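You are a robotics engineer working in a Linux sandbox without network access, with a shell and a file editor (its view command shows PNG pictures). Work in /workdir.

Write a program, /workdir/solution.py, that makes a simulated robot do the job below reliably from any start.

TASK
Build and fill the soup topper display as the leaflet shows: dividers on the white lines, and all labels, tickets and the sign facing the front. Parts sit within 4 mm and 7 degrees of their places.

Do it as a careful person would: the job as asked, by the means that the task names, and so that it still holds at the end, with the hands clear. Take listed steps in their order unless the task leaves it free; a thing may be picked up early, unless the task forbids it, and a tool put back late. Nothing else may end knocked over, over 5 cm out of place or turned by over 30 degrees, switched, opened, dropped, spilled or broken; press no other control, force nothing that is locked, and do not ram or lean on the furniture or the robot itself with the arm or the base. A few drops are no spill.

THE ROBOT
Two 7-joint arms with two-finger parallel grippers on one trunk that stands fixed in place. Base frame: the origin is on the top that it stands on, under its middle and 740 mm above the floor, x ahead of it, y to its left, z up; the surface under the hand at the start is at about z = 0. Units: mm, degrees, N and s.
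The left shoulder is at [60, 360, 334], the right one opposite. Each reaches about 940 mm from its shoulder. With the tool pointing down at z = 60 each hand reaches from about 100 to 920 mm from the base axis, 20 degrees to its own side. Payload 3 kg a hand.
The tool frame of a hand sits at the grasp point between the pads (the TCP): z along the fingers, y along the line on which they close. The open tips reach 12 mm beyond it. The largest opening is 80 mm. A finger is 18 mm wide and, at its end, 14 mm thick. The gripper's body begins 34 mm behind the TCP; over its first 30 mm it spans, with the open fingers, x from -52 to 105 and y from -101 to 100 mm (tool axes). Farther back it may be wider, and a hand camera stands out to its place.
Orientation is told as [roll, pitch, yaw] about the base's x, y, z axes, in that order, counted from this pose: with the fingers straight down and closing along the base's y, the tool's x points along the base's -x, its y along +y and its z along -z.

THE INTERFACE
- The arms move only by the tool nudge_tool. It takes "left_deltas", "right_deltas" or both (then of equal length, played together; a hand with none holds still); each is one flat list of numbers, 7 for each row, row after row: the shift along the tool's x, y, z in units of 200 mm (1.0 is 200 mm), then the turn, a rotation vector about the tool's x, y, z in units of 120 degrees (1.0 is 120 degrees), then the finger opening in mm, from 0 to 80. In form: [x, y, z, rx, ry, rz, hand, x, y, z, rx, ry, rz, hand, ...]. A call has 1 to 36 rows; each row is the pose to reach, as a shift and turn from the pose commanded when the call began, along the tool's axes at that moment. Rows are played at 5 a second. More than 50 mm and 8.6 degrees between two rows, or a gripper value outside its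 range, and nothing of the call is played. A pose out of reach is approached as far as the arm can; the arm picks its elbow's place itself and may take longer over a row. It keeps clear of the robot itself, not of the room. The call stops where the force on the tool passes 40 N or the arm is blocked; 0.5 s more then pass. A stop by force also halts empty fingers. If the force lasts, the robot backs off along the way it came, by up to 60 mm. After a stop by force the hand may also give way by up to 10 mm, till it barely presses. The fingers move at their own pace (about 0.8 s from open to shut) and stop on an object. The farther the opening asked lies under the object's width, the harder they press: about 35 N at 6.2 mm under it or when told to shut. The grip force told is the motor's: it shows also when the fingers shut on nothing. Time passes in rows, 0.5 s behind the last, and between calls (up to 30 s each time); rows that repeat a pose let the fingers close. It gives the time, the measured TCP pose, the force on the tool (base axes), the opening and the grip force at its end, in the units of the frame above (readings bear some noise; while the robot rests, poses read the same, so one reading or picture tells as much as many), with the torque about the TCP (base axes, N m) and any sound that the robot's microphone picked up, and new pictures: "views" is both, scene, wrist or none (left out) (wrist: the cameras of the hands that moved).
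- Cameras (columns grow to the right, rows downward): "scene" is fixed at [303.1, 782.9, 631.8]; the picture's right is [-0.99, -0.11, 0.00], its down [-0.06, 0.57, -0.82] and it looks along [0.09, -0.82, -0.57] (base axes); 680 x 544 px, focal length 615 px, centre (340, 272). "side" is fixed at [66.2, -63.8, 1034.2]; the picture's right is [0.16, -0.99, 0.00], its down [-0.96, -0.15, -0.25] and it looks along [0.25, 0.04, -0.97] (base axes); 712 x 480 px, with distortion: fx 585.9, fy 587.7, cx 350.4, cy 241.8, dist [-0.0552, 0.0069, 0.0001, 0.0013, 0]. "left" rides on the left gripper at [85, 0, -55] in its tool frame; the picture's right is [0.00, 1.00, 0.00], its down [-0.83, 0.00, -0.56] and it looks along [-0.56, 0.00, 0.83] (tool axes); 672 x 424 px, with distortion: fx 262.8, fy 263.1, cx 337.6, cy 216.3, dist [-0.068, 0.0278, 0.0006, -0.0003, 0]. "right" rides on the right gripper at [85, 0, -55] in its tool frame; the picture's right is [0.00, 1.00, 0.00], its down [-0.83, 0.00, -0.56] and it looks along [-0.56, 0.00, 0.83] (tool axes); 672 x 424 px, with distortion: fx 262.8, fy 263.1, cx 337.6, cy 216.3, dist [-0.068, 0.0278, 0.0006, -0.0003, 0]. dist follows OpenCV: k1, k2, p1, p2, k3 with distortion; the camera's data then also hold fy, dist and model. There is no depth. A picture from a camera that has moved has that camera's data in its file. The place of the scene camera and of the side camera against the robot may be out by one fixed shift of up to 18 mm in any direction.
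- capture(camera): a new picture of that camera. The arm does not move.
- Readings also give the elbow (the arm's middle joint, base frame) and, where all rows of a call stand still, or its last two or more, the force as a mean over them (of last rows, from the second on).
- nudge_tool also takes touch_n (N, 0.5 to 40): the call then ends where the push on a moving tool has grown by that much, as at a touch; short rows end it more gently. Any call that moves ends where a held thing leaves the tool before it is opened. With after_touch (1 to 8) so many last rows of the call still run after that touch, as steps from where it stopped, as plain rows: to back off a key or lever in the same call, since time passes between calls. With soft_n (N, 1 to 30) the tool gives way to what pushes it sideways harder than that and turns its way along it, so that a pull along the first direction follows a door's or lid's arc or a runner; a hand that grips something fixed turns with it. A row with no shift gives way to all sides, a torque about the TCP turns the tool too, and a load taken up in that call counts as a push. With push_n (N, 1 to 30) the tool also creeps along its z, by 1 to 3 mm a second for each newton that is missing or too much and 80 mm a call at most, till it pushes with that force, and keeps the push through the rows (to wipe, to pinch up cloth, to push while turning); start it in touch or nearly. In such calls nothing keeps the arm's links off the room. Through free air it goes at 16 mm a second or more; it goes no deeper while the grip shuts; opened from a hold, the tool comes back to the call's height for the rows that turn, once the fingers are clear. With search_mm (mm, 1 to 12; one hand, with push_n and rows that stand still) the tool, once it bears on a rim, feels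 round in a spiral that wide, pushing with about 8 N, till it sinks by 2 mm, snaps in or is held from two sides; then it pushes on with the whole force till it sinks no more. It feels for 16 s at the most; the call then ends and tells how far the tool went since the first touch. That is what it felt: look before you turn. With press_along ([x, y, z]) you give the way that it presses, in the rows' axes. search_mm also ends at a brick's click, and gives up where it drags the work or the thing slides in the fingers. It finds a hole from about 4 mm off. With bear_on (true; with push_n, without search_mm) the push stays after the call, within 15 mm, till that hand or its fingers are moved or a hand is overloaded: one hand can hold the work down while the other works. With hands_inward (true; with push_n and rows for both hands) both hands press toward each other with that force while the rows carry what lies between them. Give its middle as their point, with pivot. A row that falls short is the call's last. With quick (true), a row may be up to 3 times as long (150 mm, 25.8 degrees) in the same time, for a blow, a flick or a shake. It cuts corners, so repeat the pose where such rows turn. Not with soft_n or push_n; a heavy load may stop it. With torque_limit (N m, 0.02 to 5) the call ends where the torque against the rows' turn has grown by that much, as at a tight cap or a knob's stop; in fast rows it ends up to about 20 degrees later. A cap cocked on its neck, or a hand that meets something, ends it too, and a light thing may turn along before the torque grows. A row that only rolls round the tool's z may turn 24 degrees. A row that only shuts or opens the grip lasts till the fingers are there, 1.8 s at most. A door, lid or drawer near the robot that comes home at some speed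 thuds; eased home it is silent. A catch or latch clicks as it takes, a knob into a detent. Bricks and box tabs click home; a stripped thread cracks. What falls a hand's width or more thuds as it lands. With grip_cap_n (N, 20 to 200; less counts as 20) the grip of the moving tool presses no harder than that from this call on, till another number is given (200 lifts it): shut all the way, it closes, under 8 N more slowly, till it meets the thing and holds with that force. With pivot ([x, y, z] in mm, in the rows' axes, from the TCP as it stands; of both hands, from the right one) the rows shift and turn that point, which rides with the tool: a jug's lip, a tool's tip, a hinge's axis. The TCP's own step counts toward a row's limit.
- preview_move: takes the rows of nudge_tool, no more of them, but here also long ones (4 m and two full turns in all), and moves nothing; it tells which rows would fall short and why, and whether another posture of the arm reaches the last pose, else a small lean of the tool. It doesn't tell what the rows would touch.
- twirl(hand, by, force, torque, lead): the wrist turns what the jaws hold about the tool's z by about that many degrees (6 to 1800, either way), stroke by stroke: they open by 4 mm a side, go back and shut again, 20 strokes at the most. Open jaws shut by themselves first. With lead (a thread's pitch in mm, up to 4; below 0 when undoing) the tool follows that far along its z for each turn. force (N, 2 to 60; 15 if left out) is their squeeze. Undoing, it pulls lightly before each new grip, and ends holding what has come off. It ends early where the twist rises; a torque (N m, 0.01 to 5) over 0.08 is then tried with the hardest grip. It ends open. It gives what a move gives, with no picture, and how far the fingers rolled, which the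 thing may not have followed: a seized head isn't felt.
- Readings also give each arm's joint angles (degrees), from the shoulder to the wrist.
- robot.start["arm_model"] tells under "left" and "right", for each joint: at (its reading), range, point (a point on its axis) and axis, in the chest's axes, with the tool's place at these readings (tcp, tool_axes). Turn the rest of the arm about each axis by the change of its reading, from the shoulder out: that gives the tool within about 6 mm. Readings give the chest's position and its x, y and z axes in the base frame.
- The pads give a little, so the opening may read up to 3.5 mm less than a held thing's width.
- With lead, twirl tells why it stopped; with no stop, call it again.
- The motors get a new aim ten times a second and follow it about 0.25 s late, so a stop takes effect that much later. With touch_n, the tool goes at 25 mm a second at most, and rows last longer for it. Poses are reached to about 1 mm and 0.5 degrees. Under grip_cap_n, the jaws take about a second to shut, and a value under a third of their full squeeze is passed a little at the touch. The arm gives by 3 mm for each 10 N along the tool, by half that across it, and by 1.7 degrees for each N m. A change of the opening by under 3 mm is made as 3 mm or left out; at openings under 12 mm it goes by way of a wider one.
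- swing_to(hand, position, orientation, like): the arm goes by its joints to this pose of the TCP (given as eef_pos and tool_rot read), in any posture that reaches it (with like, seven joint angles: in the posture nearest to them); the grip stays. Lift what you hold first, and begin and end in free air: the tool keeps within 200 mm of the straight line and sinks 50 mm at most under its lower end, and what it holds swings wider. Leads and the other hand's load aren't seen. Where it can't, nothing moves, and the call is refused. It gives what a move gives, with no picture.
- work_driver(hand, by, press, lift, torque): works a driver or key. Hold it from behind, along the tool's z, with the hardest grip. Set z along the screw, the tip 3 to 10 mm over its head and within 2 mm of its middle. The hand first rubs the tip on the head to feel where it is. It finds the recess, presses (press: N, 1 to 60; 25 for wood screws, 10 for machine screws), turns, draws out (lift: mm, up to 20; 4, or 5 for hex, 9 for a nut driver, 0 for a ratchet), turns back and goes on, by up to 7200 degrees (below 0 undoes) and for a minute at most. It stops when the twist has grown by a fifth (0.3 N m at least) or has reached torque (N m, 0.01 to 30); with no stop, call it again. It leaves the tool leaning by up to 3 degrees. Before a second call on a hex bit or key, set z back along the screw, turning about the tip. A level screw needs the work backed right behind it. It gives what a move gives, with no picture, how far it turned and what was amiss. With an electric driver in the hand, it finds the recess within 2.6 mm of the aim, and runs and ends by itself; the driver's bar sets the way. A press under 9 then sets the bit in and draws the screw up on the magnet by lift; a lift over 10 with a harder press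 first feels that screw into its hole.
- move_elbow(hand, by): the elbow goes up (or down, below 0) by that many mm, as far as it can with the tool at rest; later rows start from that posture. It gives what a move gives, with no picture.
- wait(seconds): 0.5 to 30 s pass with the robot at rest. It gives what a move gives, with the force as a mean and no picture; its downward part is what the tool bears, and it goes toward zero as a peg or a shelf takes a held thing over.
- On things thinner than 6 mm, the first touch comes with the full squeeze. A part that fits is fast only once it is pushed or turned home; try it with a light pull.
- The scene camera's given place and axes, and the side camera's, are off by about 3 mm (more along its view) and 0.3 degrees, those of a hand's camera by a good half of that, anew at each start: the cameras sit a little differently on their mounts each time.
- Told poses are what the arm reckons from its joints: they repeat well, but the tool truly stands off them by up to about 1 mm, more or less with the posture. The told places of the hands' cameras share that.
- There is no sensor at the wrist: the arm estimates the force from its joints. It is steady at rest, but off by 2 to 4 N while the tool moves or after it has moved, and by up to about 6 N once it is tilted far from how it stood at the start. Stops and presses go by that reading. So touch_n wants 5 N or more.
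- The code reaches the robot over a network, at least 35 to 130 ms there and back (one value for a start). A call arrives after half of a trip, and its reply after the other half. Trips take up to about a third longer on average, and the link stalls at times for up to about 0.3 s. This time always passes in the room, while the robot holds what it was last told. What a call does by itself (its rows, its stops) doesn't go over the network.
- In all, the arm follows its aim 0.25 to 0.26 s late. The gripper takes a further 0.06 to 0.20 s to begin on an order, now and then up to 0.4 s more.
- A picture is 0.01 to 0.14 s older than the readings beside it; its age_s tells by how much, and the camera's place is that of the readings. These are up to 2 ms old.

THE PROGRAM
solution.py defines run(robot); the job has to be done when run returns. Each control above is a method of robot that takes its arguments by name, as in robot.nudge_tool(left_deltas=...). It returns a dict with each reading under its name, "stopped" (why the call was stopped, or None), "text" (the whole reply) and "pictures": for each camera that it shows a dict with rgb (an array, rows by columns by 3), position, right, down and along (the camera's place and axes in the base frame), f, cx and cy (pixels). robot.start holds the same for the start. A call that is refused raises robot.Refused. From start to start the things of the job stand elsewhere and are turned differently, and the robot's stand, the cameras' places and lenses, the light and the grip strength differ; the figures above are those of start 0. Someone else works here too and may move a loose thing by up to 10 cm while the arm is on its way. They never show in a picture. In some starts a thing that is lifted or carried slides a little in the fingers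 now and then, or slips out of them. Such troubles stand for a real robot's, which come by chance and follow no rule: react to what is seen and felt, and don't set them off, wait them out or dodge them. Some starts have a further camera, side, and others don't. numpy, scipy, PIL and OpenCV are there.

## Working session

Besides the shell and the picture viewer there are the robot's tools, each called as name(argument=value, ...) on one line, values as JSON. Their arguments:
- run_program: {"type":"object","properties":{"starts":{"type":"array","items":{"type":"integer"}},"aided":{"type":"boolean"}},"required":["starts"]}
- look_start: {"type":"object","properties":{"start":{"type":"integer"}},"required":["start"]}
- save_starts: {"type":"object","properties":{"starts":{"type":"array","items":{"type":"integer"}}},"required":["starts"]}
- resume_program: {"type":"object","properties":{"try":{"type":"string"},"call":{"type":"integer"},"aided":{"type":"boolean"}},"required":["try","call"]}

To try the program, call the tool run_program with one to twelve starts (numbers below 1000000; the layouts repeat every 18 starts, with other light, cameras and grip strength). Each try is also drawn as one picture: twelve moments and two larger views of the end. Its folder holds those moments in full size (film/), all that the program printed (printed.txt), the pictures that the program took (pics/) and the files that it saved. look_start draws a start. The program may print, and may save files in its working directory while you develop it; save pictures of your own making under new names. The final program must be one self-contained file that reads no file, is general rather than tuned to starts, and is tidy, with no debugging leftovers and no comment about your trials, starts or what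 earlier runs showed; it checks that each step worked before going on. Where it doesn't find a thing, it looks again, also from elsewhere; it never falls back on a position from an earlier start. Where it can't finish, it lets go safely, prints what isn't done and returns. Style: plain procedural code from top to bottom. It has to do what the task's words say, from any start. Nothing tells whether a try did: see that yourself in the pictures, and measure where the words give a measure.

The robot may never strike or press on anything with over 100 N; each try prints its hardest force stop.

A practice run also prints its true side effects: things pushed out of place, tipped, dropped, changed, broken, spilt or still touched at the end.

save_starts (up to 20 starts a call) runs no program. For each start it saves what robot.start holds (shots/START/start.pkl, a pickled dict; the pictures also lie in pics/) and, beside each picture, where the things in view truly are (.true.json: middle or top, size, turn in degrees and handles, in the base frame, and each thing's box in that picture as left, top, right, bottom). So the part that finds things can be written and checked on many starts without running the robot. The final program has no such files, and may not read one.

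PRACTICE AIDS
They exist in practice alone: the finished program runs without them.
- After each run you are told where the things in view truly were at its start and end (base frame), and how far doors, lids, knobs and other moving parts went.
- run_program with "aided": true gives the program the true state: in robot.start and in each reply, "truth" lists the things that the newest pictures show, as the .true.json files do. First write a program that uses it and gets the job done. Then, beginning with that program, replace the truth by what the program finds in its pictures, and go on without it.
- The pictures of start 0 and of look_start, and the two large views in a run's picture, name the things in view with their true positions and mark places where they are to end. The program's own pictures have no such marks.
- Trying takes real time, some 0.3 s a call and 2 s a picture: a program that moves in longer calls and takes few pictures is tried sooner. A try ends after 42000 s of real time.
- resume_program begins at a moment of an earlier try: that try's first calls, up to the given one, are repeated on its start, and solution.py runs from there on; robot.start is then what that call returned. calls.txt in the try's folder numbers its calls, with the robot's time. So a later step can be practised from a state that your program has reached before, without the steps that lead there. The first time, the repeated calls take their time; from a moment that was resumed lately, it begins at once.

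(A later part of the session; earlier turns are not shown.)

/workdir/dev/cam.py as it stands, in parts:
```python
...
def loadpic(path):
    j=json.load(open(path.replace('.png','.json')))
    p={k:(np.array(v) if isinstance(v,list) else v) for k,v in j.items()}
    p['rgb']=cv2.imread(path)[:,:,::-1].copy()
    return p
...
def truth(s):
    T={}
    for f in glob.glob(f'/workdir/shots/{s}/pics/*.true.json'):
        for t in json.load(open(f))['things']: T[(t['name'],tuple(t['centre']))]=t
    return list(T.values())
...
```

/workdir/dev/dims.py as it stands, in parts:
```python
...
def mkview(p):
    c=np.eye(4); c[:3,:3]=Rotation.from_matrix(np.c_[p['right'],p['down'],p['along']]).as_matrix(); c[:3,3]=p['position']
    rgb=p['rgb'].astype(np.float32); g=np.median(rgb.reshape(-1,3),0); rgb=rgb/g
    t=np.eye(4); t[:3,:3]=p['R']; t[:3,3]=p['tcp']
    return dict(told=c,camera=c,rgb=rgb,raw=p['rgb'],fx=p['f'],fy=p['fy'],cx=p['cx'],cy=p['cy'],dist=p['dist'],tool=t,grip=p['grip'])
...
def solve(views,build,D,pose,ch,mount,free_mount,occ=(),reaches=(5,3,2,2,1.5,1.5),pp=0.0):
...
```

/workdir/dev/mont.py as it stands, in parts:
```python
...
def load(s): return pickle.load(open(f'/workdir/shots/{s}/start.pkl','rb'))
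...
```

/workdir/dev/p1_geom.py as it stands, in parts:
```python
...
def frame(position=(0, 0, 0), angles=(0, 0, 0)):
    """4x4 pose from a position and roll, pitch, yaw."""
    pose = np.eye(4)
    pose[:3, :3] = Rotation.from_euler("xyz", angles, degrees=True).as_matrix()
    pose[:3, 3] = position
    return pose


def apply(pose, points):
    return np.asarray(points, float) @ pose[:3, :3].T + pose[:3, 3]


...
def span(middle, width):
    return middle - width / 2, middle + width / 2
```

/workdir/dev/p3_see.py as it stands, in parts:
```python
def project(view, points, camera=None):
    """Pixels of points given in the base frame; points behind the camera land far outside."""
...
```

```bash
cd /workdir && cat dev/dims.py dev/lib.py dev/cam.py && nproc && free -g && python3 -c "import numpy, scipy, cv2; print(numpy.__version__, scipy.__version__, cv2.__version__)"
```

```text
import numpy as np, cv2, pickle, sys
from scipy.spatial.transform import Rotation
from scipy.optimize import least_squares
from scipy.ndimage import gaussian_filter1d
exec(open('/workdir/dev/p1_geom.py').read()); exec(open('/workdir/dev/p3_see.py').read())
def mkview(p):
    c=np.eye(4); c[:3,:3]=Rotation.from_matrix(np.c_[p['right'],p['down'],p['along']]).as_matrix(); c[:3,3]=p['position']
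    rgb=p['rgb'].astype(np.float32); g=np.median(rgb.reshape(-1,3),0); rgb=rgb/g
    t=np.eye(4); t[:3,:3]=p['R']; t[:3,3]=p['tcp']
    return dict(told=c,camera=c,rgb=rgb,raw=p['rgb'],fx=p['f'],fy=p['fy'],cx=p['cx'],cy=p['cy'],dist=p['dist'],tool=t,grip=p['grip'])
def fingers(w): return [box((-11,11),(s*(w/2-1),s*(w/2+15)),(-9,13)) for s in (1,-1)]+[box((-12,12),(s*(w/2+6),s*(w/2+27)),(-40,-4)) for s in (1,-1)]
def measure(v,solids,E,pose,ch,reach,occ=()):
    P=apply(pose,E[:,:3]); R=pose[:3,:3]; eye=v['camera'][:3,3]; to=unit(eye-P)
    a=((E[:,6:9]@R.T*to).sum(1)>0.03)&(E[:,12]>0); b=((E[:,9:12]@R.T*to).sum(1)>0.03)&(E[:,13]>0)
    px=project(v,P); ok=(a^b)&(px>8).all(1)&(px<[664,416]).all(1)
    ok&=~hidden(eye,P,solids,pose,-0.5)&~hidden(eye,P,fingers(v['grip']),v['tool'],2)
    for s,q in occ: ok&=~hidden(eye,P,s,q,1.5)
    i=np.where(ok)[0]; T=E[i,3:6]@R.T; t=unit(project(v,P[i]+T*.1)-px[i])
    n=np.c_[-t[:,1],t[:,0]]*(np.where(a[i],1,-1)*E[i,14])[:,None]
    s=np.arange(-reach-2,reach+2.01,.5); im=(v['rgb']@np.float32(ch))
    prof=0
    for k in (-1,0,1):
        m=(px[i][:,None]+n[:,None]*s[None,:,None]+k*t[:,None]).astype(np.float32); prof=prof+cv2.remap(im,m[...,0],m[...,1],cv2.INTER_CUBIC)/3
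    g=-gaussian_filter1d(prof,1.2,axis=1,order=1)*2
    sc=(g*np.exp(-.5*(s/reach)**2))[:,4:-4]; k=sc.argmax(1)+4; r=np.arange(len(i))
    g0,g1,g2=g[r,k-1],g[r,k],g[r,k+1]; good=(g1>0.03)&(g1>=g0)&(g1>=g2)
    off=s[k]+.25*(g0-g2)/np.minimum(g0-2*g1+g2,-1e-6)
    return i[good],(px[i]+n*off[:,None])[good],n[good],np.minimum(g1[good]/.12,1)
def draw(v,P,q,z=2):
    im=cv2.resize(np.clip(v['rgb'][...,::-1]*120,0,255).astype(np.uint8),None,fx=z,fy=z,interpolation=cv2.INTER_CUBIC)
    for a in project(v,P): cv2.circle(im,tuple(np.int32(((a+.5)*z-.5)*16)),16,(0,255,0),-1,cv2.LINE_AA,4)
    return im[::-1,::-1]
def solve(views,build,D,pose,ch,mount,free_mount,occ=(),reaches=(5,3,2,2,1.5,1.5),pp=0.0):
    keys=list(D); x=np.zeros(10+len(keys)+2)
    for it,reach in enumerate(reaches):
        solids=build(D); E=np.vstack([s['edges'] for s in solids])
        Bs=np.array([(np.vstack([s['edges'] for s in build({**D,k:D[k]+1e-4})])[:,:3]-E[:,:3])/1e-4 for k in keys])
        for v in views: v['camera']=v['told']@mount
        M=[measure(v,solids,E,pose,ch,reach,occ) for v in views]
        nv=len(views)
        def res(x):
            m=nudged(mount,x[:6]); q=nudged(pose,np.r_[x[6:9],0,0,x[9]]); P=apply(q,E[:,:3]+np.tensordot(x[12:12+len(keys)],Bs,1)); y=x[12+len(keys):].reshape(nv,3)
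            r=[((project(v,P[i]+y[k],v['told']@m)+x[10:12]-t)*n).sum(1)*w for k,(v,(i,t,n,w)) in enumerate(zip(views,M))]
            return np.concatenate(r+[x[:6]*(.02 if free_mount else 50),x[6:10]*.01,x[10:12]*(50 if pp==0 else .01),x[12:12+len(keys)]*(.3 if it else 20),y.ravel()*1.5])
        sol=least_squares(res,np.zeros(12+len(keys)+3*nv),loss='soft_l1',f_scale=.25,max_nfev=12); x=sol.x
        mount=nudged(mount,x[:6]); pose=nudged(pose,np.r_[x[6:9],0,0,x[9]]); D={k:D[k]+x[12+j] for j,k in enumerate(keys)}
        for v in views: v['cx']+=x[10]; v['cy']+=x[11]
    print('n',len(sol.fun),'med',np.median(np.abs(sol.fun)).round(3),'mount',mount[:3,3].round(2),Rotation.from_matrix(mount[:3,:3]).as_rotvec(degrees=True).round(2),'pose',pose[:3,3].round(2),round(heading(pose),2),'pp',views[0]['cx'],views[0]['cy'])
    print({k:round(float(v),2) for k,v in D.items()}); print('view offs',x[12+len(keys):].reshape(nv,3).round(1).tolist())
    for v in views: v['camera']=v['told']@mount
    return D,pose,mount,[draw(v,apply(pose,E[m[0],:3]),m[1]) for v,m in zip(views,M)]
def base(D):
    S=[box((-90,90),(-100,100),(0,12),every_face,-1)]
    S+=[box((-40,40),span(y,D['lw']),(11.9,12),top_face) for y in (72,24,-36,-72)]
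    for s in (1,-1):
        S.append(box((s*D['w0'],s*D['w1']),(-D['wy'],D['wy']),(12,D['wz']),top_face))
        S+=[box((s*D['t0'],s*D['t1']),span(y,D['tw']),(12,D['tz']),top_face) for y in range(-90,91,12)]
        S.append(box(span(D['sx'],D['so']),span(s*D['sy'],D['soy']),(12,D['sz']),top_face,step=3))
        S.append(box(span(D['sx'],D['si']),span(s*D['sy'],D['siy']),(D['sz']-.1,D['sz']),top_face,-1,step=3))
    for y in (48,-6,-54):
        S.append(box(span(D['hx'],D['ho']),span(y,D['hoy']),(12,D['hz']),top_face))
        S.append(box(span(D['hx'],D['hi']),span(y,D['hiy']),(D['hz']-.1,D['hz']),top_face,-1))
    return S
if __name__=='__main__':
    S=pickle.load(open('/workdir/runs/004_start14/shots.pkl','rb'))
    V=[mkview(p) for p in S if p['tag']=='base']
    D=dict(lw=3,w0=53,w1=57,wy=97,wz=29,t0=43,t1=53,tw=6.8,tz=26,sx=75,sy=62,so=15,soy=15,si=8,siy=8,sz=40,hx=-76,ho=10.5,hoy=39.5,hi=4.5,hiy=33.5,hz=24)
    D,pose,mount,ims=solve(V,base,D,frame((368,58,0)),[.33,.33,.33],np.eye(4),True,pp=1)
    pickle.dump((mount,V[0]['cx'],V[0]['cy']),open('/workdir/dev/m14.pkl','wb'))
    cv2.imwrite('/workdir/view/a.png',np.hstack([ims[2][150:,250:1100],ims[6][150:,250:1100]]))
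import numpy as np, pickle, os
from scipy.spatial.transform import Rotation as Rot
R0=np.diag([-1.,1,-1])
def rpy(r,p,y): return Rot.from_euler('xyz',[r,p,y],degrees=True).as_matrix()@R0
S={'cmd':{},'g':{'left':80,'right':80},'shots':[]}
def init(robot):
    S['robot']=robot; S['last']=robot.start
    for h in ('left','right'): S['cmd'][h]=pose(h); S['g'][h]=80
def pose(h):
    r=S['last']; return np.array(r[h+'_eef_pos']), rpy(*r[h+'_tool_rot'])
def rows_to(h,way,g,step=35,ang=7,hold=1):
    p0,Rr=S['cmd'][h]; rows=[]; pa,Ra=p0,Rr
    for p,R in way:
        p=np.array(p,float); w=Rot.from_matrix(Ra.T@R).as_rotvec()
        n=int(max(1,np.ceil(np.linalg.norm(p-pa)/step),np.ceil(np.degrees(np.linalg.norm(w))/ang)))
        for i in range(1,n+1): rows.append((pa+(p-pa)*i/n,Ra@Rot.from_rotvec(w*i/n).as_matrix()))
        pa,Ra=p,R
    return rows+[rows[-1]]*hold
def flat(h,rows,g):
    p0,Rr=S['cmd'][h]; o=[]
    for p,R in rows: o+=list(Rr.T@(p-p0)/200)+list(Rot.from_matrix(Rr.T@R).as_rotvec(degrees=True)/120)+[g]
    return [float(v) for v in o]
def move(h,p,R,g=None,step=35,hold=1,quiet=False,**kw):
    if g is not None: S['g'][h]=g
    rows=rows_to(h,[(p,R)],S['g'][h],step,hold=hold)
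    while rows:
        k=20 if len(rows)>24 else 24
        part,rows=rows[:k],rows[k:]
        r=S['robot'].nudge_tool(**{h+'_deltas':flat(h,part,S['g'][h])},**kw); S['last']=r
        S['cmd'][h]=part[-1]
        odd=[l for l in r['text'].split('\n') if 'reach' in l or 'sound' in l.lower() or 'heard' in l]
        if r['stopped'] or any('reach' in l for l in odd):
            S['cmd'][h]=pose(h); break
    if not quiet: print(h,np.round(p,1),'err',np.round(pose(h)[0]-p,1),np.round(Rot.from_matrix(pose(h)[1]@R.T).as_rotvec(degrees=True),1),'F',r[h+'_ft_force'],'w',r[h+'_grip_width'],r[h+'_grasp_force'],r['stopped'] or '',odd or '',r['time_s'])
    return r
def shot(h,tag=''):
    r=S['robot'].capture(camera=h)
    p=r['pictures'][h]; p=dict(p); p['tag']=tag; p['hand']=h
    rr=r if h+'_eef_pos' in r else S['last']
    p['tcp']=np.array(rr[h+'_eef_pos']); p['R']=rpy(*rr[h+'_tool_rot']); p['grip']=rr[h+'_grip_width']; p['truth']=r.get('truth'); p['q']=rr[h+'_joint angles']
    S['shots'].append(p); return p
def save(): pickle.dump(S['shots'],open('shots.pkl','wb'))
def preview(h,way):
    rows=[(np.array(p,float),R) for p,R in way]
    return S['robot'].preview_move(**{h+'_deltas':flat(h,rows,S['g'][h])})['text']
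def swing(h,p,e,like=None):
    kw={} if like is None else {'like':like}
    try: r=S['robot'].swing_to(hand=h,position=[float(v) for v in p],orientation=[float(v) for v in e],**kw)
    except S['robot'].Refused as ex: print('refused',ex); return
    S['last']=r; S['cmd'][h]=pose(h); print('swing',h,r[h+'_eef_pos'],r[h+'_tool_rot'],r[h+'_joint angles'],r['stopped'],r['time_s'])
def things(name):
    return [t for t in S['last'].get('truth',[]) if name in t['name']]
import numpy as np, cv2, json, pickle, glob
def loadpic(path):
    j=json.load(open(path.replace('.png','.json')))
    p={k:(np.array(v) if isinstance(v,list) else v) for k,v in j.items()}
    p['rgb']=cv2.imread(path)[:,:,::-1].copy()
    return p
def proj(p,X):
    X=np.asarray(X,float)-p['position']
    z=X@p['along']; x=X@p['right']/z; y=X@p['down']/z
    if 'dist' in p:
        k1,k2,p1,p2,k3=p['dist']; r=x*x+y*y; s=1+r*(k1+r*(k2+r*k3))
        x,y=x*s+2*p1*x*y+p2*(r+2*x*x), y*s+p1*(r+2*y*y)+2*p2*x*y
    return np.stack([p['f']*x+p['cx'],p.get('fy',p['f'])*y+p['cy']],-1)
def warp(p,o,u,v,nu,nv):
    G=np.asarray(o,float)+np.arange(nu)[None,:,None]*np.asarray(u,float)+np.arange(nv)[:,None,None]*np.asarray(v,float)
    m=proj(p,G).astype(np.float32)
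    return cv2.remap(p['rgb'],m[...,0],m[...,1],cv2.INTER_CUBIC)
def truth(s):
    T={}
    for f in glob.glob(f'/workdir/shots/{s}/pics/*.true.json'):
        for t in json.load(open(f))['things']: T[(t['name'],tuple(t['centre']))]=t
    return list(T.values())
def start(s): return pickle.load(open(f'/workdir/shots/{s}/start.pkl','rb'))
2
               total        used        free      shared  buff/cache   available
Mem:               3           0           3           0           0           3
Swap:              0           0           0
2.3.5 1.16.1 4.12.0
```

```bash
cd /workdir && ls runs/002_start0/pics | head -40; ls runs/004_start14; cat dev/tile.py; python3 - <<'E'
import pickle
S=pickle.load(open('runs/004_start14/shots.pkl','rb'))
for i,p in enumerate(S): print(i,p['tag'],p['tcp'].round(0),p['grip'])
E
cat shots/0/pics/*scene.true.json | head -c 1200
```

```text
000_left.json
000_left.png
000_right.json
000_right.png
000_scene.json
000_scene.png
000_side.json
000_side.png
002_left.json
002_left.png
003_left.json
003_left.png
005_left.json
005_left.png
006_left.json
006_left.png
007_left.json
007_left.png
008_left.json
008_left.png
010_left.json
010_left.png
011_left.json
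011_left.png
012_left.json
012_left.png
013_left.json
013_left.png
015_left.json
015_left.png
016_left.json
016_left.png
019_left.json
019_left.png
020_left.json
020_left.png
021_left.json
021_left.png
calls.txt
film
film.png
pics
printed.txt
shots.pkl
solution.py
import sys, cv2, numpy as np
# usage: tile.py out cols scale rot files...
out,cols,sc,rot=sys.argv[1],int(sys.argv[2]),float(sys.argv[3]),int(sys.argv[4])
ims=[]
for f in sys.argv[5:]:
    im=cv2.imread(f)
    if rot: im=im[::-1,::-1].copy()
    im=cv2.resize(im,None,fx=sc,fy=sc,interpolation=cv2.INTER_CUBIC if sc>1 else cv2.INTER_AREA)
    cv2.putText(im,'/'.join(f.split('/')[-3::2]),(5,15),0,0.5,(0,255,255),1); ims.append(im)
H=max(i.shape[0] for i in ims);W=max(i.shape[1] for i in ims)
rows=(len(ims)+cols-1)//cols
o=np.zeros((rows*H,cols*W,3),np.uint8)
for k,i in enumerate(ims): o[k//cols*H:k//cols*H+i.shape[0],k%cols*W:k%cols*W+i.shape[1]]=i
cv2.imwrite('/workdir/view/'+out+'.png',o)
0 survey [ 419. -100.  329.] 80.1
1 base [358.  58. 220.] 80.1
2 base [348.  57. 150.] 80.1
3 base [408.  58. 170.] 80.1
4 base [368.  48. 159.] 80.1
5 base [368. 107. 150.] 80.1
6 base [378.  58. 170.] 80.1
7 base [318.  57. 149.] 80.1
8 base [368.  58. 150.] 80.1
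9 base [368.  58. 150.] 80.1
10 base [368.  57. 150.] 80.1
11 block [268. 307. 230.] 80.1
12 block [257. 311. 175.] 80.1
13 block [277. 304. 130.] 80.1
14 block [278. 304. 229.] 80.1
15 block [278. 305. 200.] 80.1
16 block [258. 311. 200.] 80.1
17 block [244. 316. 172.] 80.1
18 fingers [244. 316. 172.] 60.0
19 fingers [244. 316. 172.] 39.9
20 fingers [244. 316. 172.] 20.1
21 fingers [244. 316. 172.] 3.9
22 fingers [244. 316. 172.] 0.0
{"time_s": 0.0, "things": [{"name": "lane divider", "centre": [386.0, 326.0, 29.0], "size": [4.0, 104.0, 38.0], "yaw": -103.0, "tilt": 0, "foot_top_z": [10.0, 48.0], "box": [258, 442, 343, 490]}, {"name": "lane divider", "centre": [376.0, 285.0, 29.0], "size": [4.0, 104.0, 38.0], "yaw": -103.0, "tilt": 0, "foot_top_z": [10.0, 48.0], "box": [274, 417, 355, 462]}, {"name": "lane divider", "centre": [366.0, 245.0, 29.0], "size": [4.0, 104.0, 38.0], "yaw": -103.0, "tilt": 0, "foot_top_z": [10.0, 48.0], "box": [287, 393, 366, 436]}, {"name": "lane divider", "centre": [356.0, 204.0, 29.0], "size": [4.0, 104.0, 38.0], "yaw": -103.0, "tilt": 0, "foot_top_z": [10.0, 48.0], "box": [300, 371, 376, 413]}, {"name": "header sign", "centre": [469.0, 242.0, 83.0], "size": [170.0, 6.0, 146.0], "yaw": -103.0, "tilt": 2, "foot_top_z": [10.0, 156.0], "box": [198, 290, 273, 441]}, {"name": "herb salt carton", "centre": [168.0, -29.0, 31.0], "size": [28.0, 40.0, 62.0], "yaw": -150.0, "tilt": 0, "foot_top_z": [0.0, 62.0], "box": [455, 272, 488, 320]}, {"name": "herb salt carton", "centre": [475.0, -167.0, 31.0], "size": [28.0, 40.0, 62.0], "yaw": 131.0, "tilt": 0, "foot_top_z": [0.0, 62.0], "box": [283, 
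```

View /workdir/start0/pics/000_scene.png

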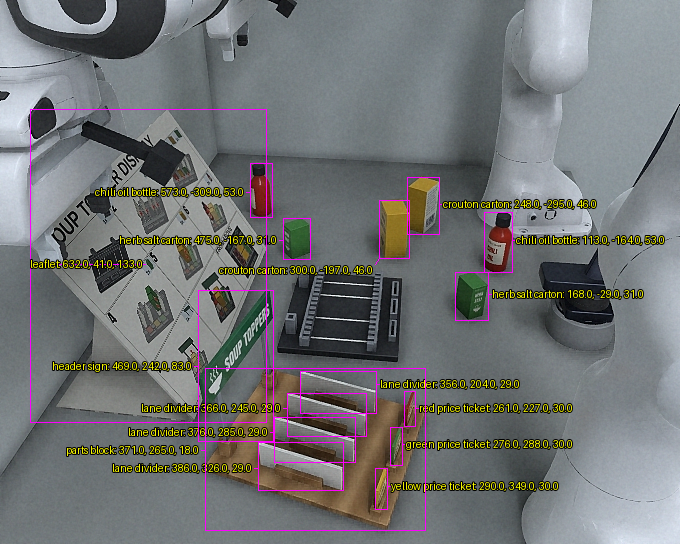

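```bash
cd /workdir && python3 dev/tile.py a 2 1.3 1 runs/002_start0/pics/007_left.png runs/002_start0/pics/008_left.png && python3 - <<'E'
import pickle,cv2,numpy as np
S=pickle.load(open('runs/004_start14/shots.pkl','rb'))
ims=[S[i]['rgb'][::-1,::-1,::-1] for i in (11,12,13,14,15,16)]
o=np.vstack([np.hstack(ims[i:i+2]) for i in (0,2,4)])
cv2.imwrite('view/b.png',o)
E
```

```text
(no output)
```

View /workdir/view/a.png

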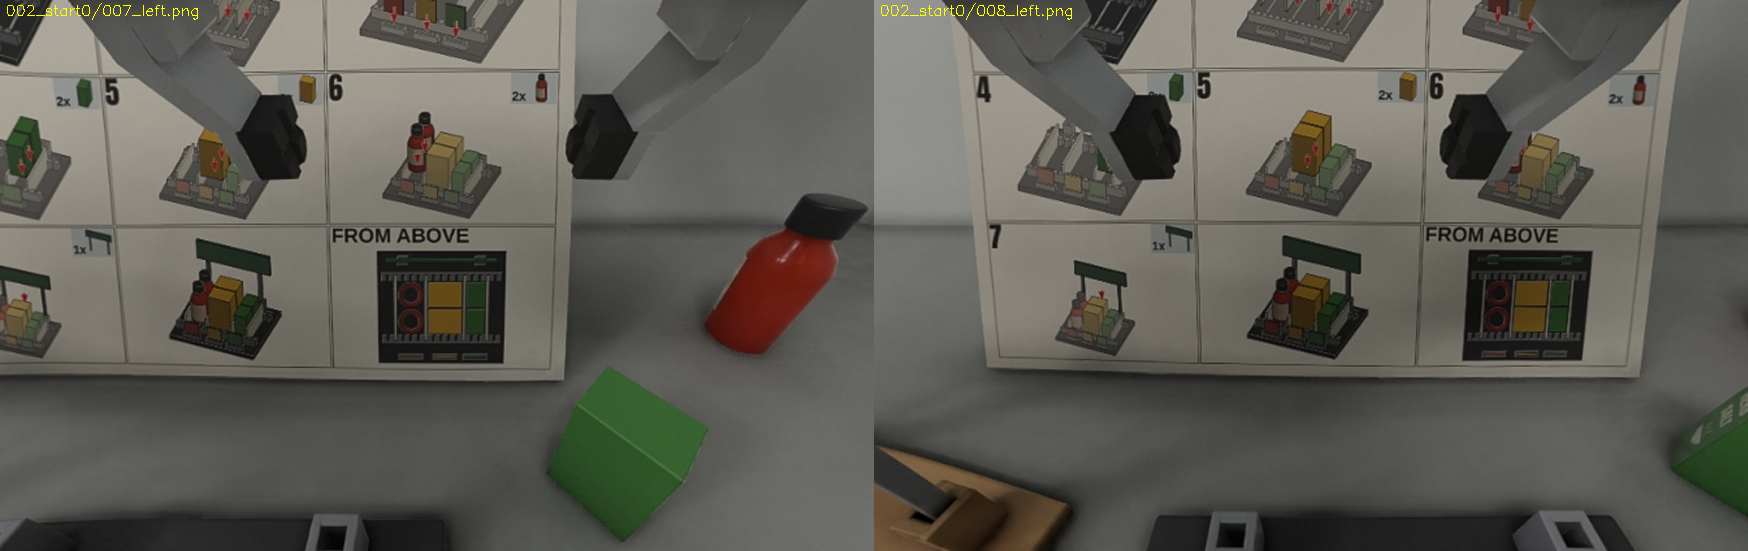

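View /workdir/view/b.png

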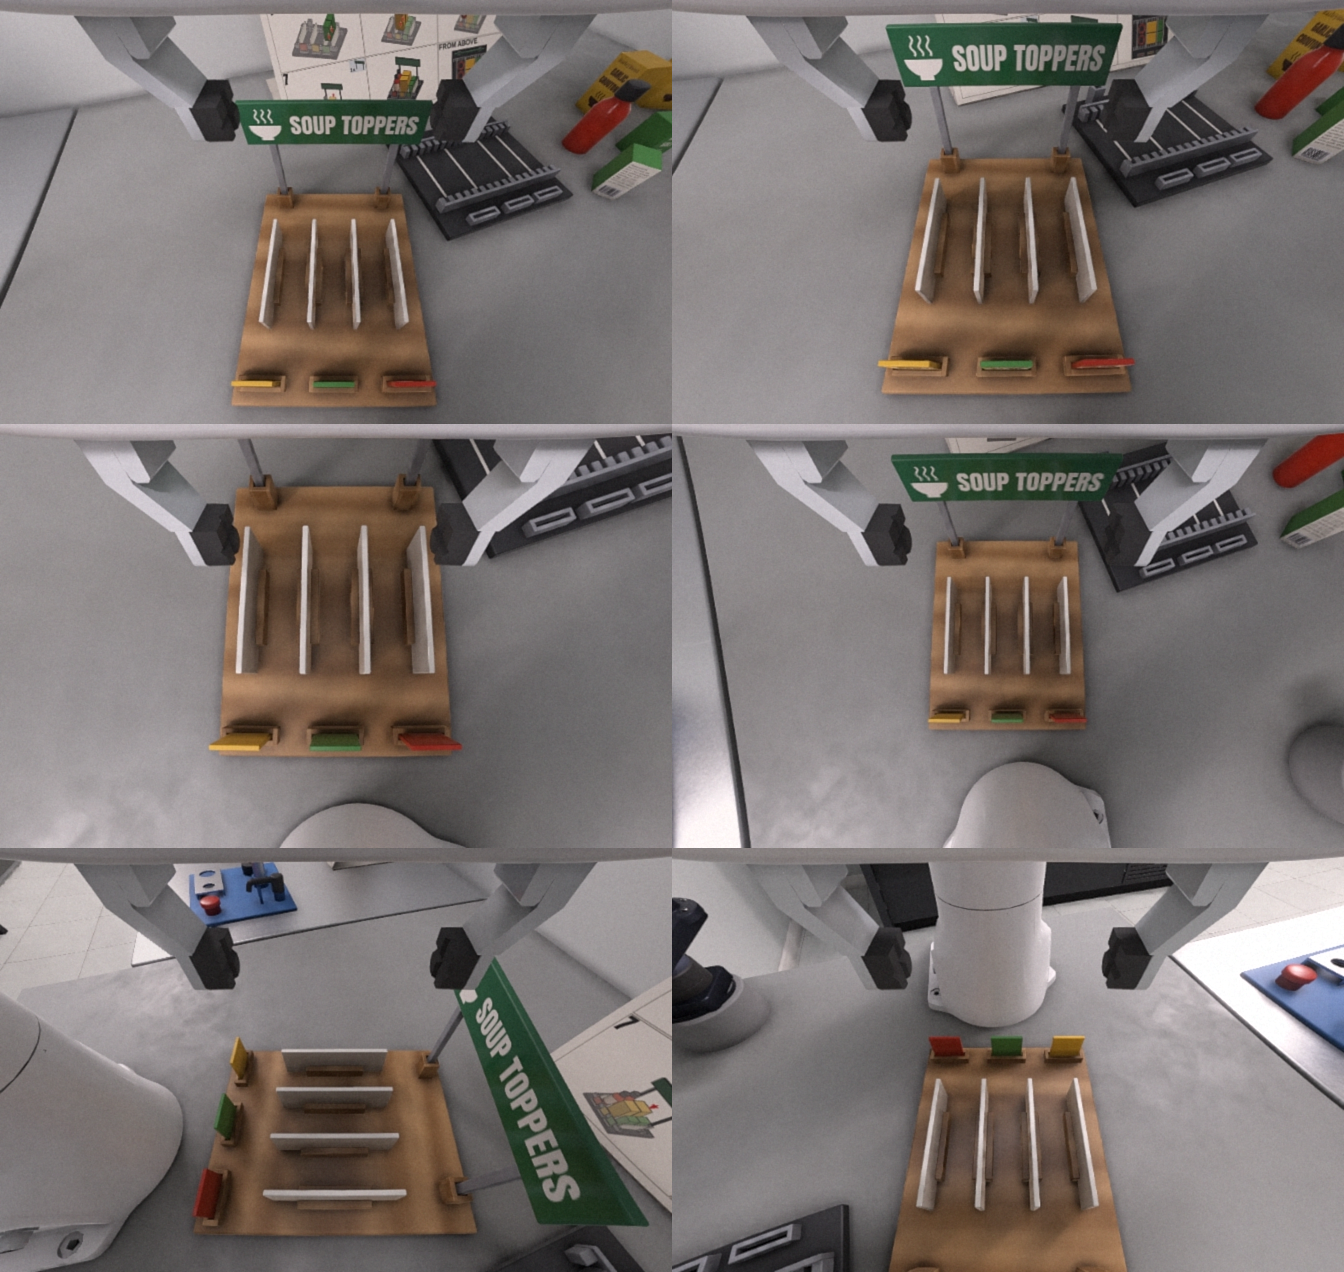

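```bash
cd /workdir && python3 - <<'E'
import sys; sys.path.insert(0,'dev')
from cam import *
outs=[]
for name,pts in (('007',[(380,251),(505,251),(506,362),(377,362)]),('008',[(1468-874,251),(1592-874,251),(1582-874,359),(1462-874,359)])):
    p=loadpic(f'runs/002_start0/pics/{name}_left.png')
    K=np.array([[p['f'],0,p['cx']],[0,p['fy'],p['cy']],[0,0,1]])
    pts=np.array(pts,float); pts=(pts+.5)/1.3-.5; pts=np.array([671,423])-pts
    und=cv2.undistortPoints(pts[:,None],K,np.array(p['dist']))[:,0]
    z=4; W,H=200*z,180*z; m=40
    Hm=cv2.getPerspectiveTransform(np.float32([(m,m),(m+W,m),(m+W,m+H),(m,m+H)]),np.float32(und))
    g=np.stack(np.meshgrid(np.arange(W+2*m),np.arange(H+2*m)),-1).astype(np.float32)
    n=cv2.perspectiveTransform(g.reshape(-1,1,2),Hm)[:,0]
    px=cv2.projectPoints(np.c_[n,np.ones(len(n))].astype(float),np.zeros(3),np.zeros(3),K,np.array(p['dist']))[0].reshape(g.shape).astype(np.float32)
    im=cv2.remap(p['rgb'][...,::-1],px[...,0],px[...,1],cv2.INTER_CUBIC)
    im=np.clip(im*1.8,0,255).astype(np.uint8)
    for y in (48,-6,-54):
        for x in (-20.5,20.5):
            cv2.drawMarker(im,(int(m+(100-y)*z),int(m+(90-x)*z)),(255,255,0),cv2.MARKER_CROSS,14,1)
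    for x in (-43,43,-40,40,0): cv2.line(im,(0,int(m+(90-x)*z)),(60,int(m+(90-x)*z)),(0,255,255),1)
    outs.append(im)
cv2.imwrite('view/a.png',np.hstack(outs))
E
cat > dev/dims2.py <<'E'
import sys; sys.path.insert(0,'/workdir/dev')
from dims import *
S=pickle.load(open('/workdir/runs/004_start14/shots.pkl','rb'))
V=[mkview(p) for p in S if p['tag']=='block']
mount,cx,cy=pickle.load(open('/workdir/dev/m14.pkl','rb'))
for v in V: v['cx'],v['cy']=cx,cy; v['camera']=v['told']@mount
from cam import truth
for t in truth(14): print(t['name'],t['centre'],t['size'],t['yaw'],t['tilt'])
def rect(v,pose,z,xs,ys,k=5):
    gx=np.arange(xs[1],xs[0],-1/k); gy=np.arange(ys[1],ys[0],-1/k)
    G=np.stack(np.broadcast_arrays(gx[:,None],gy[None,:],z),-1)
    m=project(v,apply(pose,G)).astype(np.float32)
    return cv2.remap(np.clip(v['rgb'][...,::-1]*130,0,255).astype(np.uint8),m[...,0],m[...,1],cv2.INTER_CUBIC)
E
python3 dev/dims2.py
```

```text
lane divider [297.0, 364.0, 29.0] [4.0, 104.0, 38.0] -109.0 0
lane divider [284.0, 325.0, 29.0] [4.0, 104.0, 38.0] -109.0 0
lane divider [270.0, 285.0, 29.0] [4.0, 104.0, 38.0] -109.0 0
lane divider [257.0, 245.0, 29.0] [4.0, 104.0, 38.0] -109.0 0
header sign [372.0, 272.0, 83.0] [170.0, 6.0, 146.0] -109.0 2
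herb salt carton [279.0, -108.0, 31.0] [28.0, 40.0, 62.0] 36.0 0
herb salt carton [317.0, -211.0, 31.0] [28.0, 40.0, 62.0] -108.0 0
green price ticket [184.0, 336.0, 30.0] [32.0, 3.0, 40.0] -109.0 0
crouton carton [417.0, -246.0, 46.0] [52.0, 40.0, 92.0] 167.0 0
crouton carton [405.0, -369.0, 46.0] [52.0, 40.0, 92.0] -119.0 0
yellow price ticket [204.0, 396.0, 30.0] [32.0, 3.0, 40.0] -109.0 0
chili oil bottle [359.0, -138.0, 53.0] [40.0, 40.0, 106.0] 32.0 0
chili oil bottle [218.0, -217.0, 53.0] [40.0, 40.0, 106.0] -35.0 0
red price ticket [164.0, 276.0, 30.0] [32.0, 3.0, 40.0] -109.0 0
leaflet [619.0, 91.0, 133.0] [420.0, 193.0, 265.0] -87.0 0
display base [368.0, 58.0, 20.0] [200.0, 180.0, 40.0] -90.0 0
```

View /workdir/view/a.png

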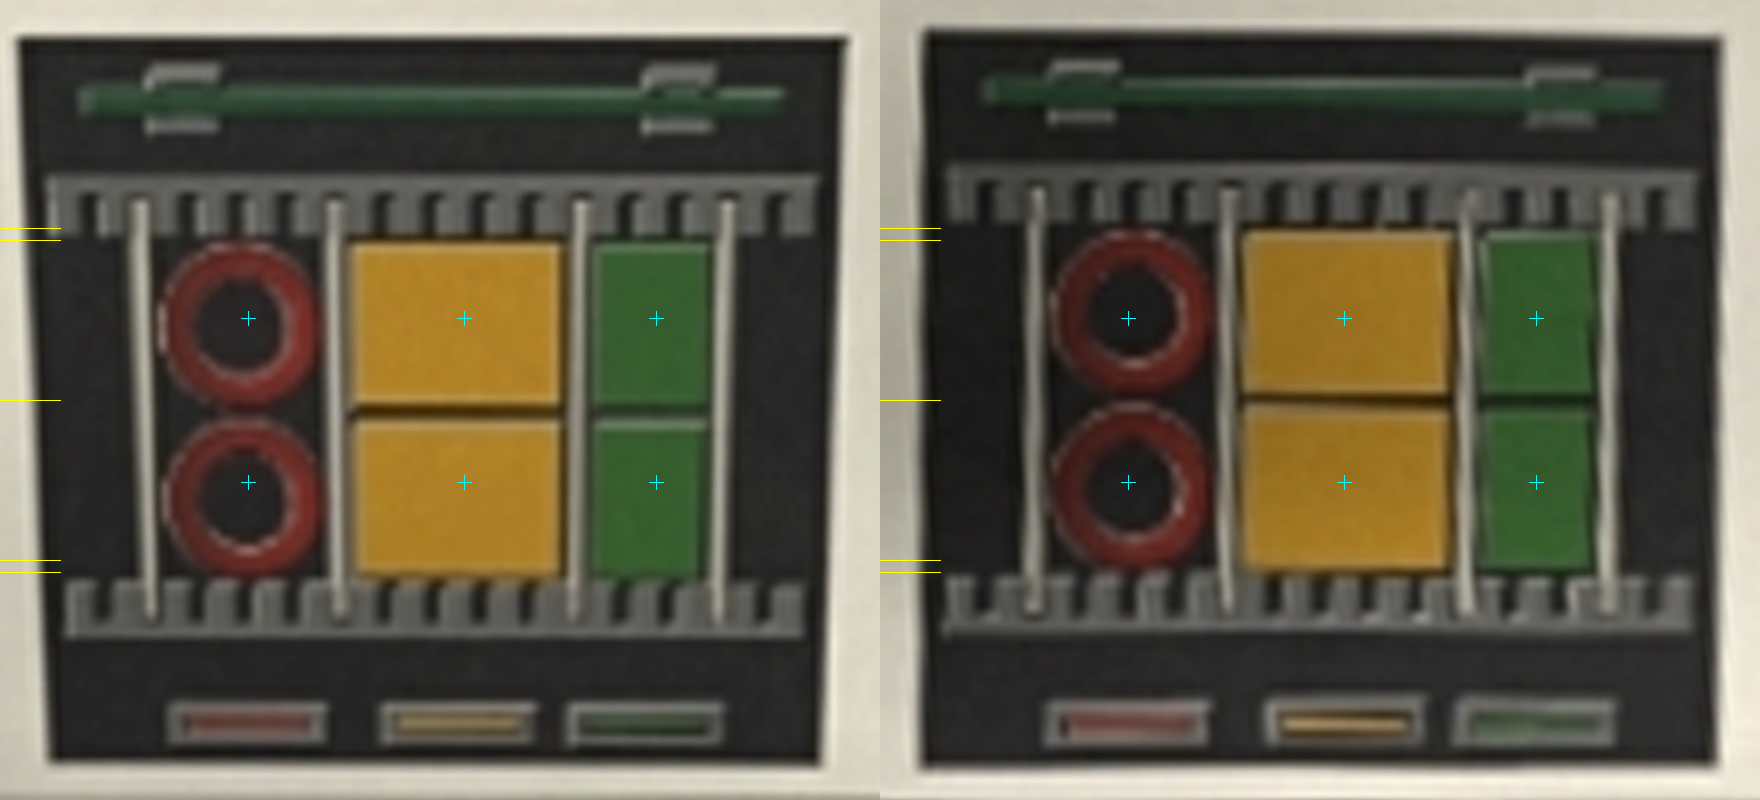

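```bash
cd /workdir && cat >> dev/dims2.py <<'E'
pose=frame((277,305,0),(0,0,-19))
def dv(D): return [box((-D['l'],D['l']),span(y*D['p'],D['t']),(10,D['z']),every_face) for y in (-1.5,-.5,.5,1.5)]
D,pose,m,ims=solve(V,dv,dict(l=52,p=42,t=4,z=48),pose,[0,0,1],mount,False)
def bl(D): return [box((-D['x0'],D['x1']),(-D['y'],D['y']),(0,D['z']),every_face)]
D2,pose2,m,ims2=solve(V,bl,dict(x0=115,x1=115,y=90,z=10),pose,[1,0,-1],mount,False,occ=[(dv(D),pose)])
def sg(D): return [box(span(D['x'],D['t']),(-D['y'],D['y']),(D['z0'],D['z1']),every_face)]
D3,pose3,m,ims3=solve(V,sg,dict(x=100,t=4,y=85,z0=112,z1=156),pose,[-2,2,0],mount,False,reaches=(8,6,4,3,2,2))
cv2.imwrite('/workdir/view/a.png',np.vstack([np.hstack([ims3[1][:500,300:1100],ims3[4][100:600,500:1300]]),np.hstack([rect(V[2],pose,20,(-125,-25),(-80,80)),rect(V[2],pose,30,(25,125),(-80,80))]),np.hstack([rect(V[5],pose,20,(-125,-25),(-80,80)),rect(V[4],pose,30,(25,125),(-80,80))])]))
E
python3 dev/dims2.py | tail -9
```

```text
red price ticket [164.0, 276.0, 30.0] [32.0, 3.0, 40.0] -109.0 0
leaflet [619.0, 91.0, 133.0] [420.0, 193.0, 265.0] -87.0 0
display base [368.0, 58.0, 20.0] [200.0, 180.0, 40.0] -90.0 0
n 1311 med 0.117 mount [ 1.21  0.61 -3.94] [ 0.12 -0.    0.26] pose [277.66 304.68   1.04] -18.95 pp 337.0779930114493 215.45516190438337
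{'l': 52.07, 'p': 42.08, 't': 3.82, 'z': 46.62}
view offs [[0.4, 0.0, 0.2], [0.2, 0.1, 0.0], [-0.2, 0.0, -0.0], [-0.3, -0.2, 0.1], [-0.1, 0.2, -0.3], [-0.0, 0.0, 0.0], [0.1, -0.3, -0.2]]
n 843 med 0.075 mount [ 1.21  0.61 -3.94] [ 0.14 -0.    0.26] pose [277.8  304.62  -1.57] -18.95 pp 337.078344011979 215.45398650960342
{'x0': 115.29, 'x1': 115.21, 'y': 90.05, 'z': 10.12}
view offs [[0.2, 0.2, 0.1], [-0.0, 0.2, -0.0], [0.0, -0.1, 0.0], [-0.0, -0.2, -0.0], [-0.2, 0.1, -0.3], [0.1, 0.0, 0.1], [-0.0, -0.2, -0.0]]Traceback (most recent call last):
  File "/workdir/dev/dims2.py", line 20, in <module>
    D3,pose3,m,ims3=solve(V,sg,dict(x=100,t=4,y=85,z0=112,z1=156),pose,[-2,2,0],mount,False,reaches=(8,6,4,3,2,2))
                    ~~~~~^^^^^^^^^^^^^^^^^^^^^^^^^^^^^^^^^^^^^^^^^^^^^^^^^^^^^^^^^^^^^^^^^^^^^^^^^^^^^^^^^^^^^^^^^
  File "/workdir/dev/dims.py", line 39, in solve
    M=[measure(v,solids,E,pose,ch,reach,occ) for v in views]
       ~~~~~~~^^^^^^^^^^^^^^^^^^^^^^^^^^^^^^
  File "/workdir/dev/dims.py", line 23, in measure
    m=(px[i][:,None]+n[:,None]*s[None,:,None]+k*t[:,None]).astype(np.float32); prof=prof+cv2.remap(im,m[...,0],m[...,1],cv2.INTER_CUBIC)/3
                                                                                         ~~~~~~~~~^^^^^^^^^^^^^^^^^^^^^^^^^^^^^^^^^^^^^^
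cv2.error: OpenCV(4.12.0) /io/opencv/modules/imgproc/src/imgwarp.cpp:1703: error: (-215:Assertion failed) !_map1.empty() in function 'remap'
```

View /workdir/view/a.png

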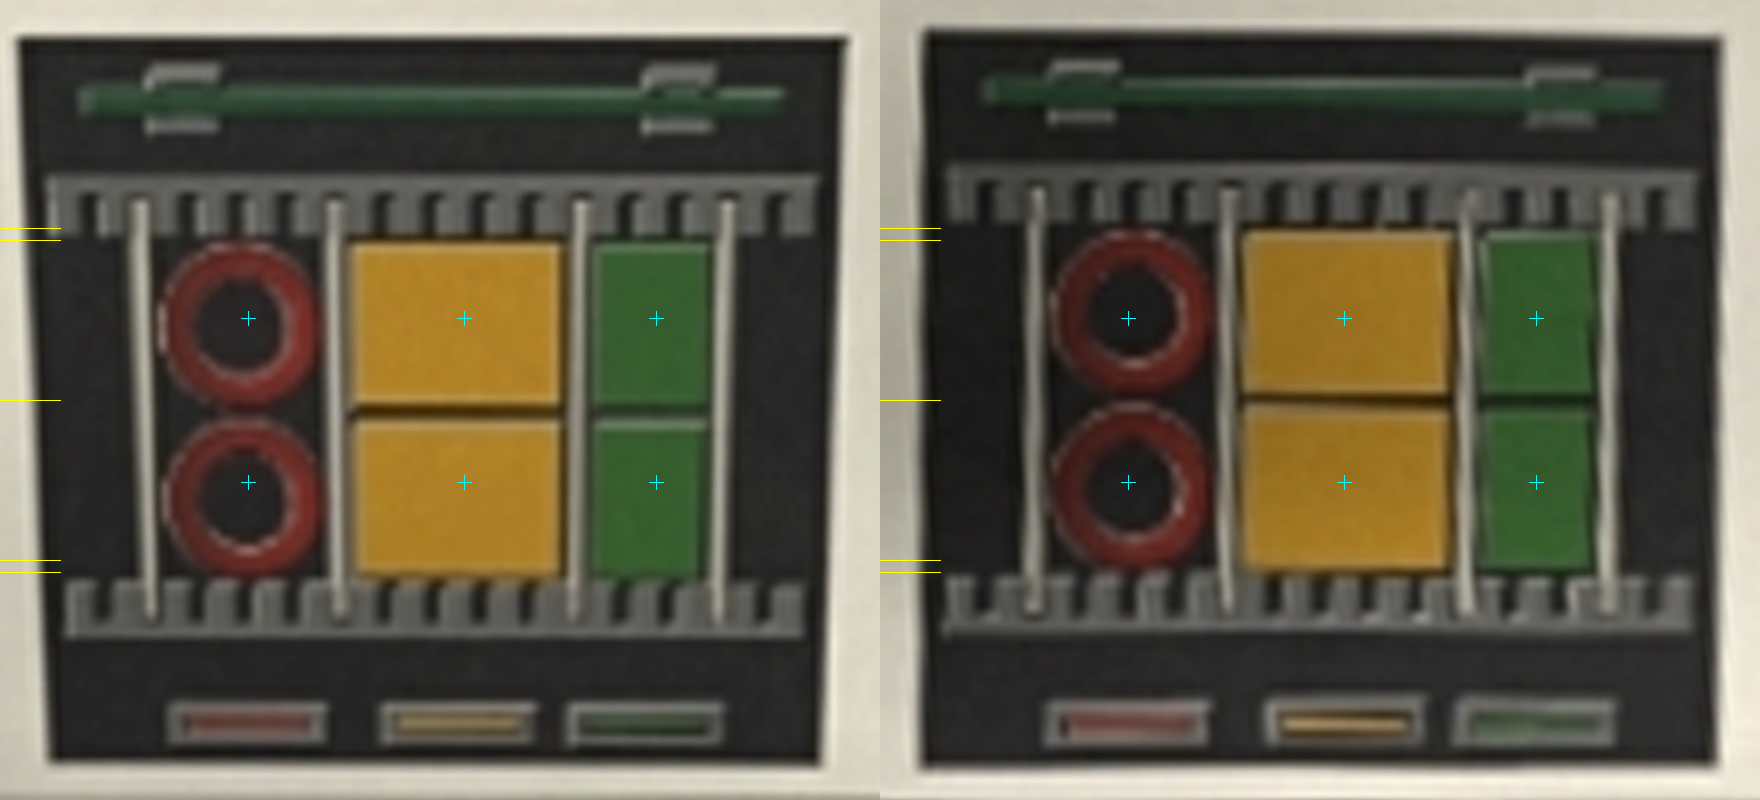

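```bash
cd /workdir && sed -i 's/D3,pose3,m,ims3=solve(V,sg/D3,pose3,m,ims3=solve([V[i] for i in (0,1,3,4)],sg/; s/ims3\[4\]/ims3[3]/' dev/dims2.py && python3 dev/dims2.py | tail -3
```

```text
n 229 med 0.175 mount [ 1.21  0.61 -3.94] [ 0.02 -0.02  0.26] pose [2.7977e+02 3.0384e+02 8.0000e-02] -19.03 pp 337.0798123488142 215.45338481541367
{'x': 99.96, 't': 6.22, 'y': 83.83, 'z0': 111.79, 'z1': 155.95}
view offs [[0.1, -0.1, 0.1], [0.1, 0.4, -0.1], [-0.0, -0.1, 0.0], [-0.5, -0.0, -0.0]]
```

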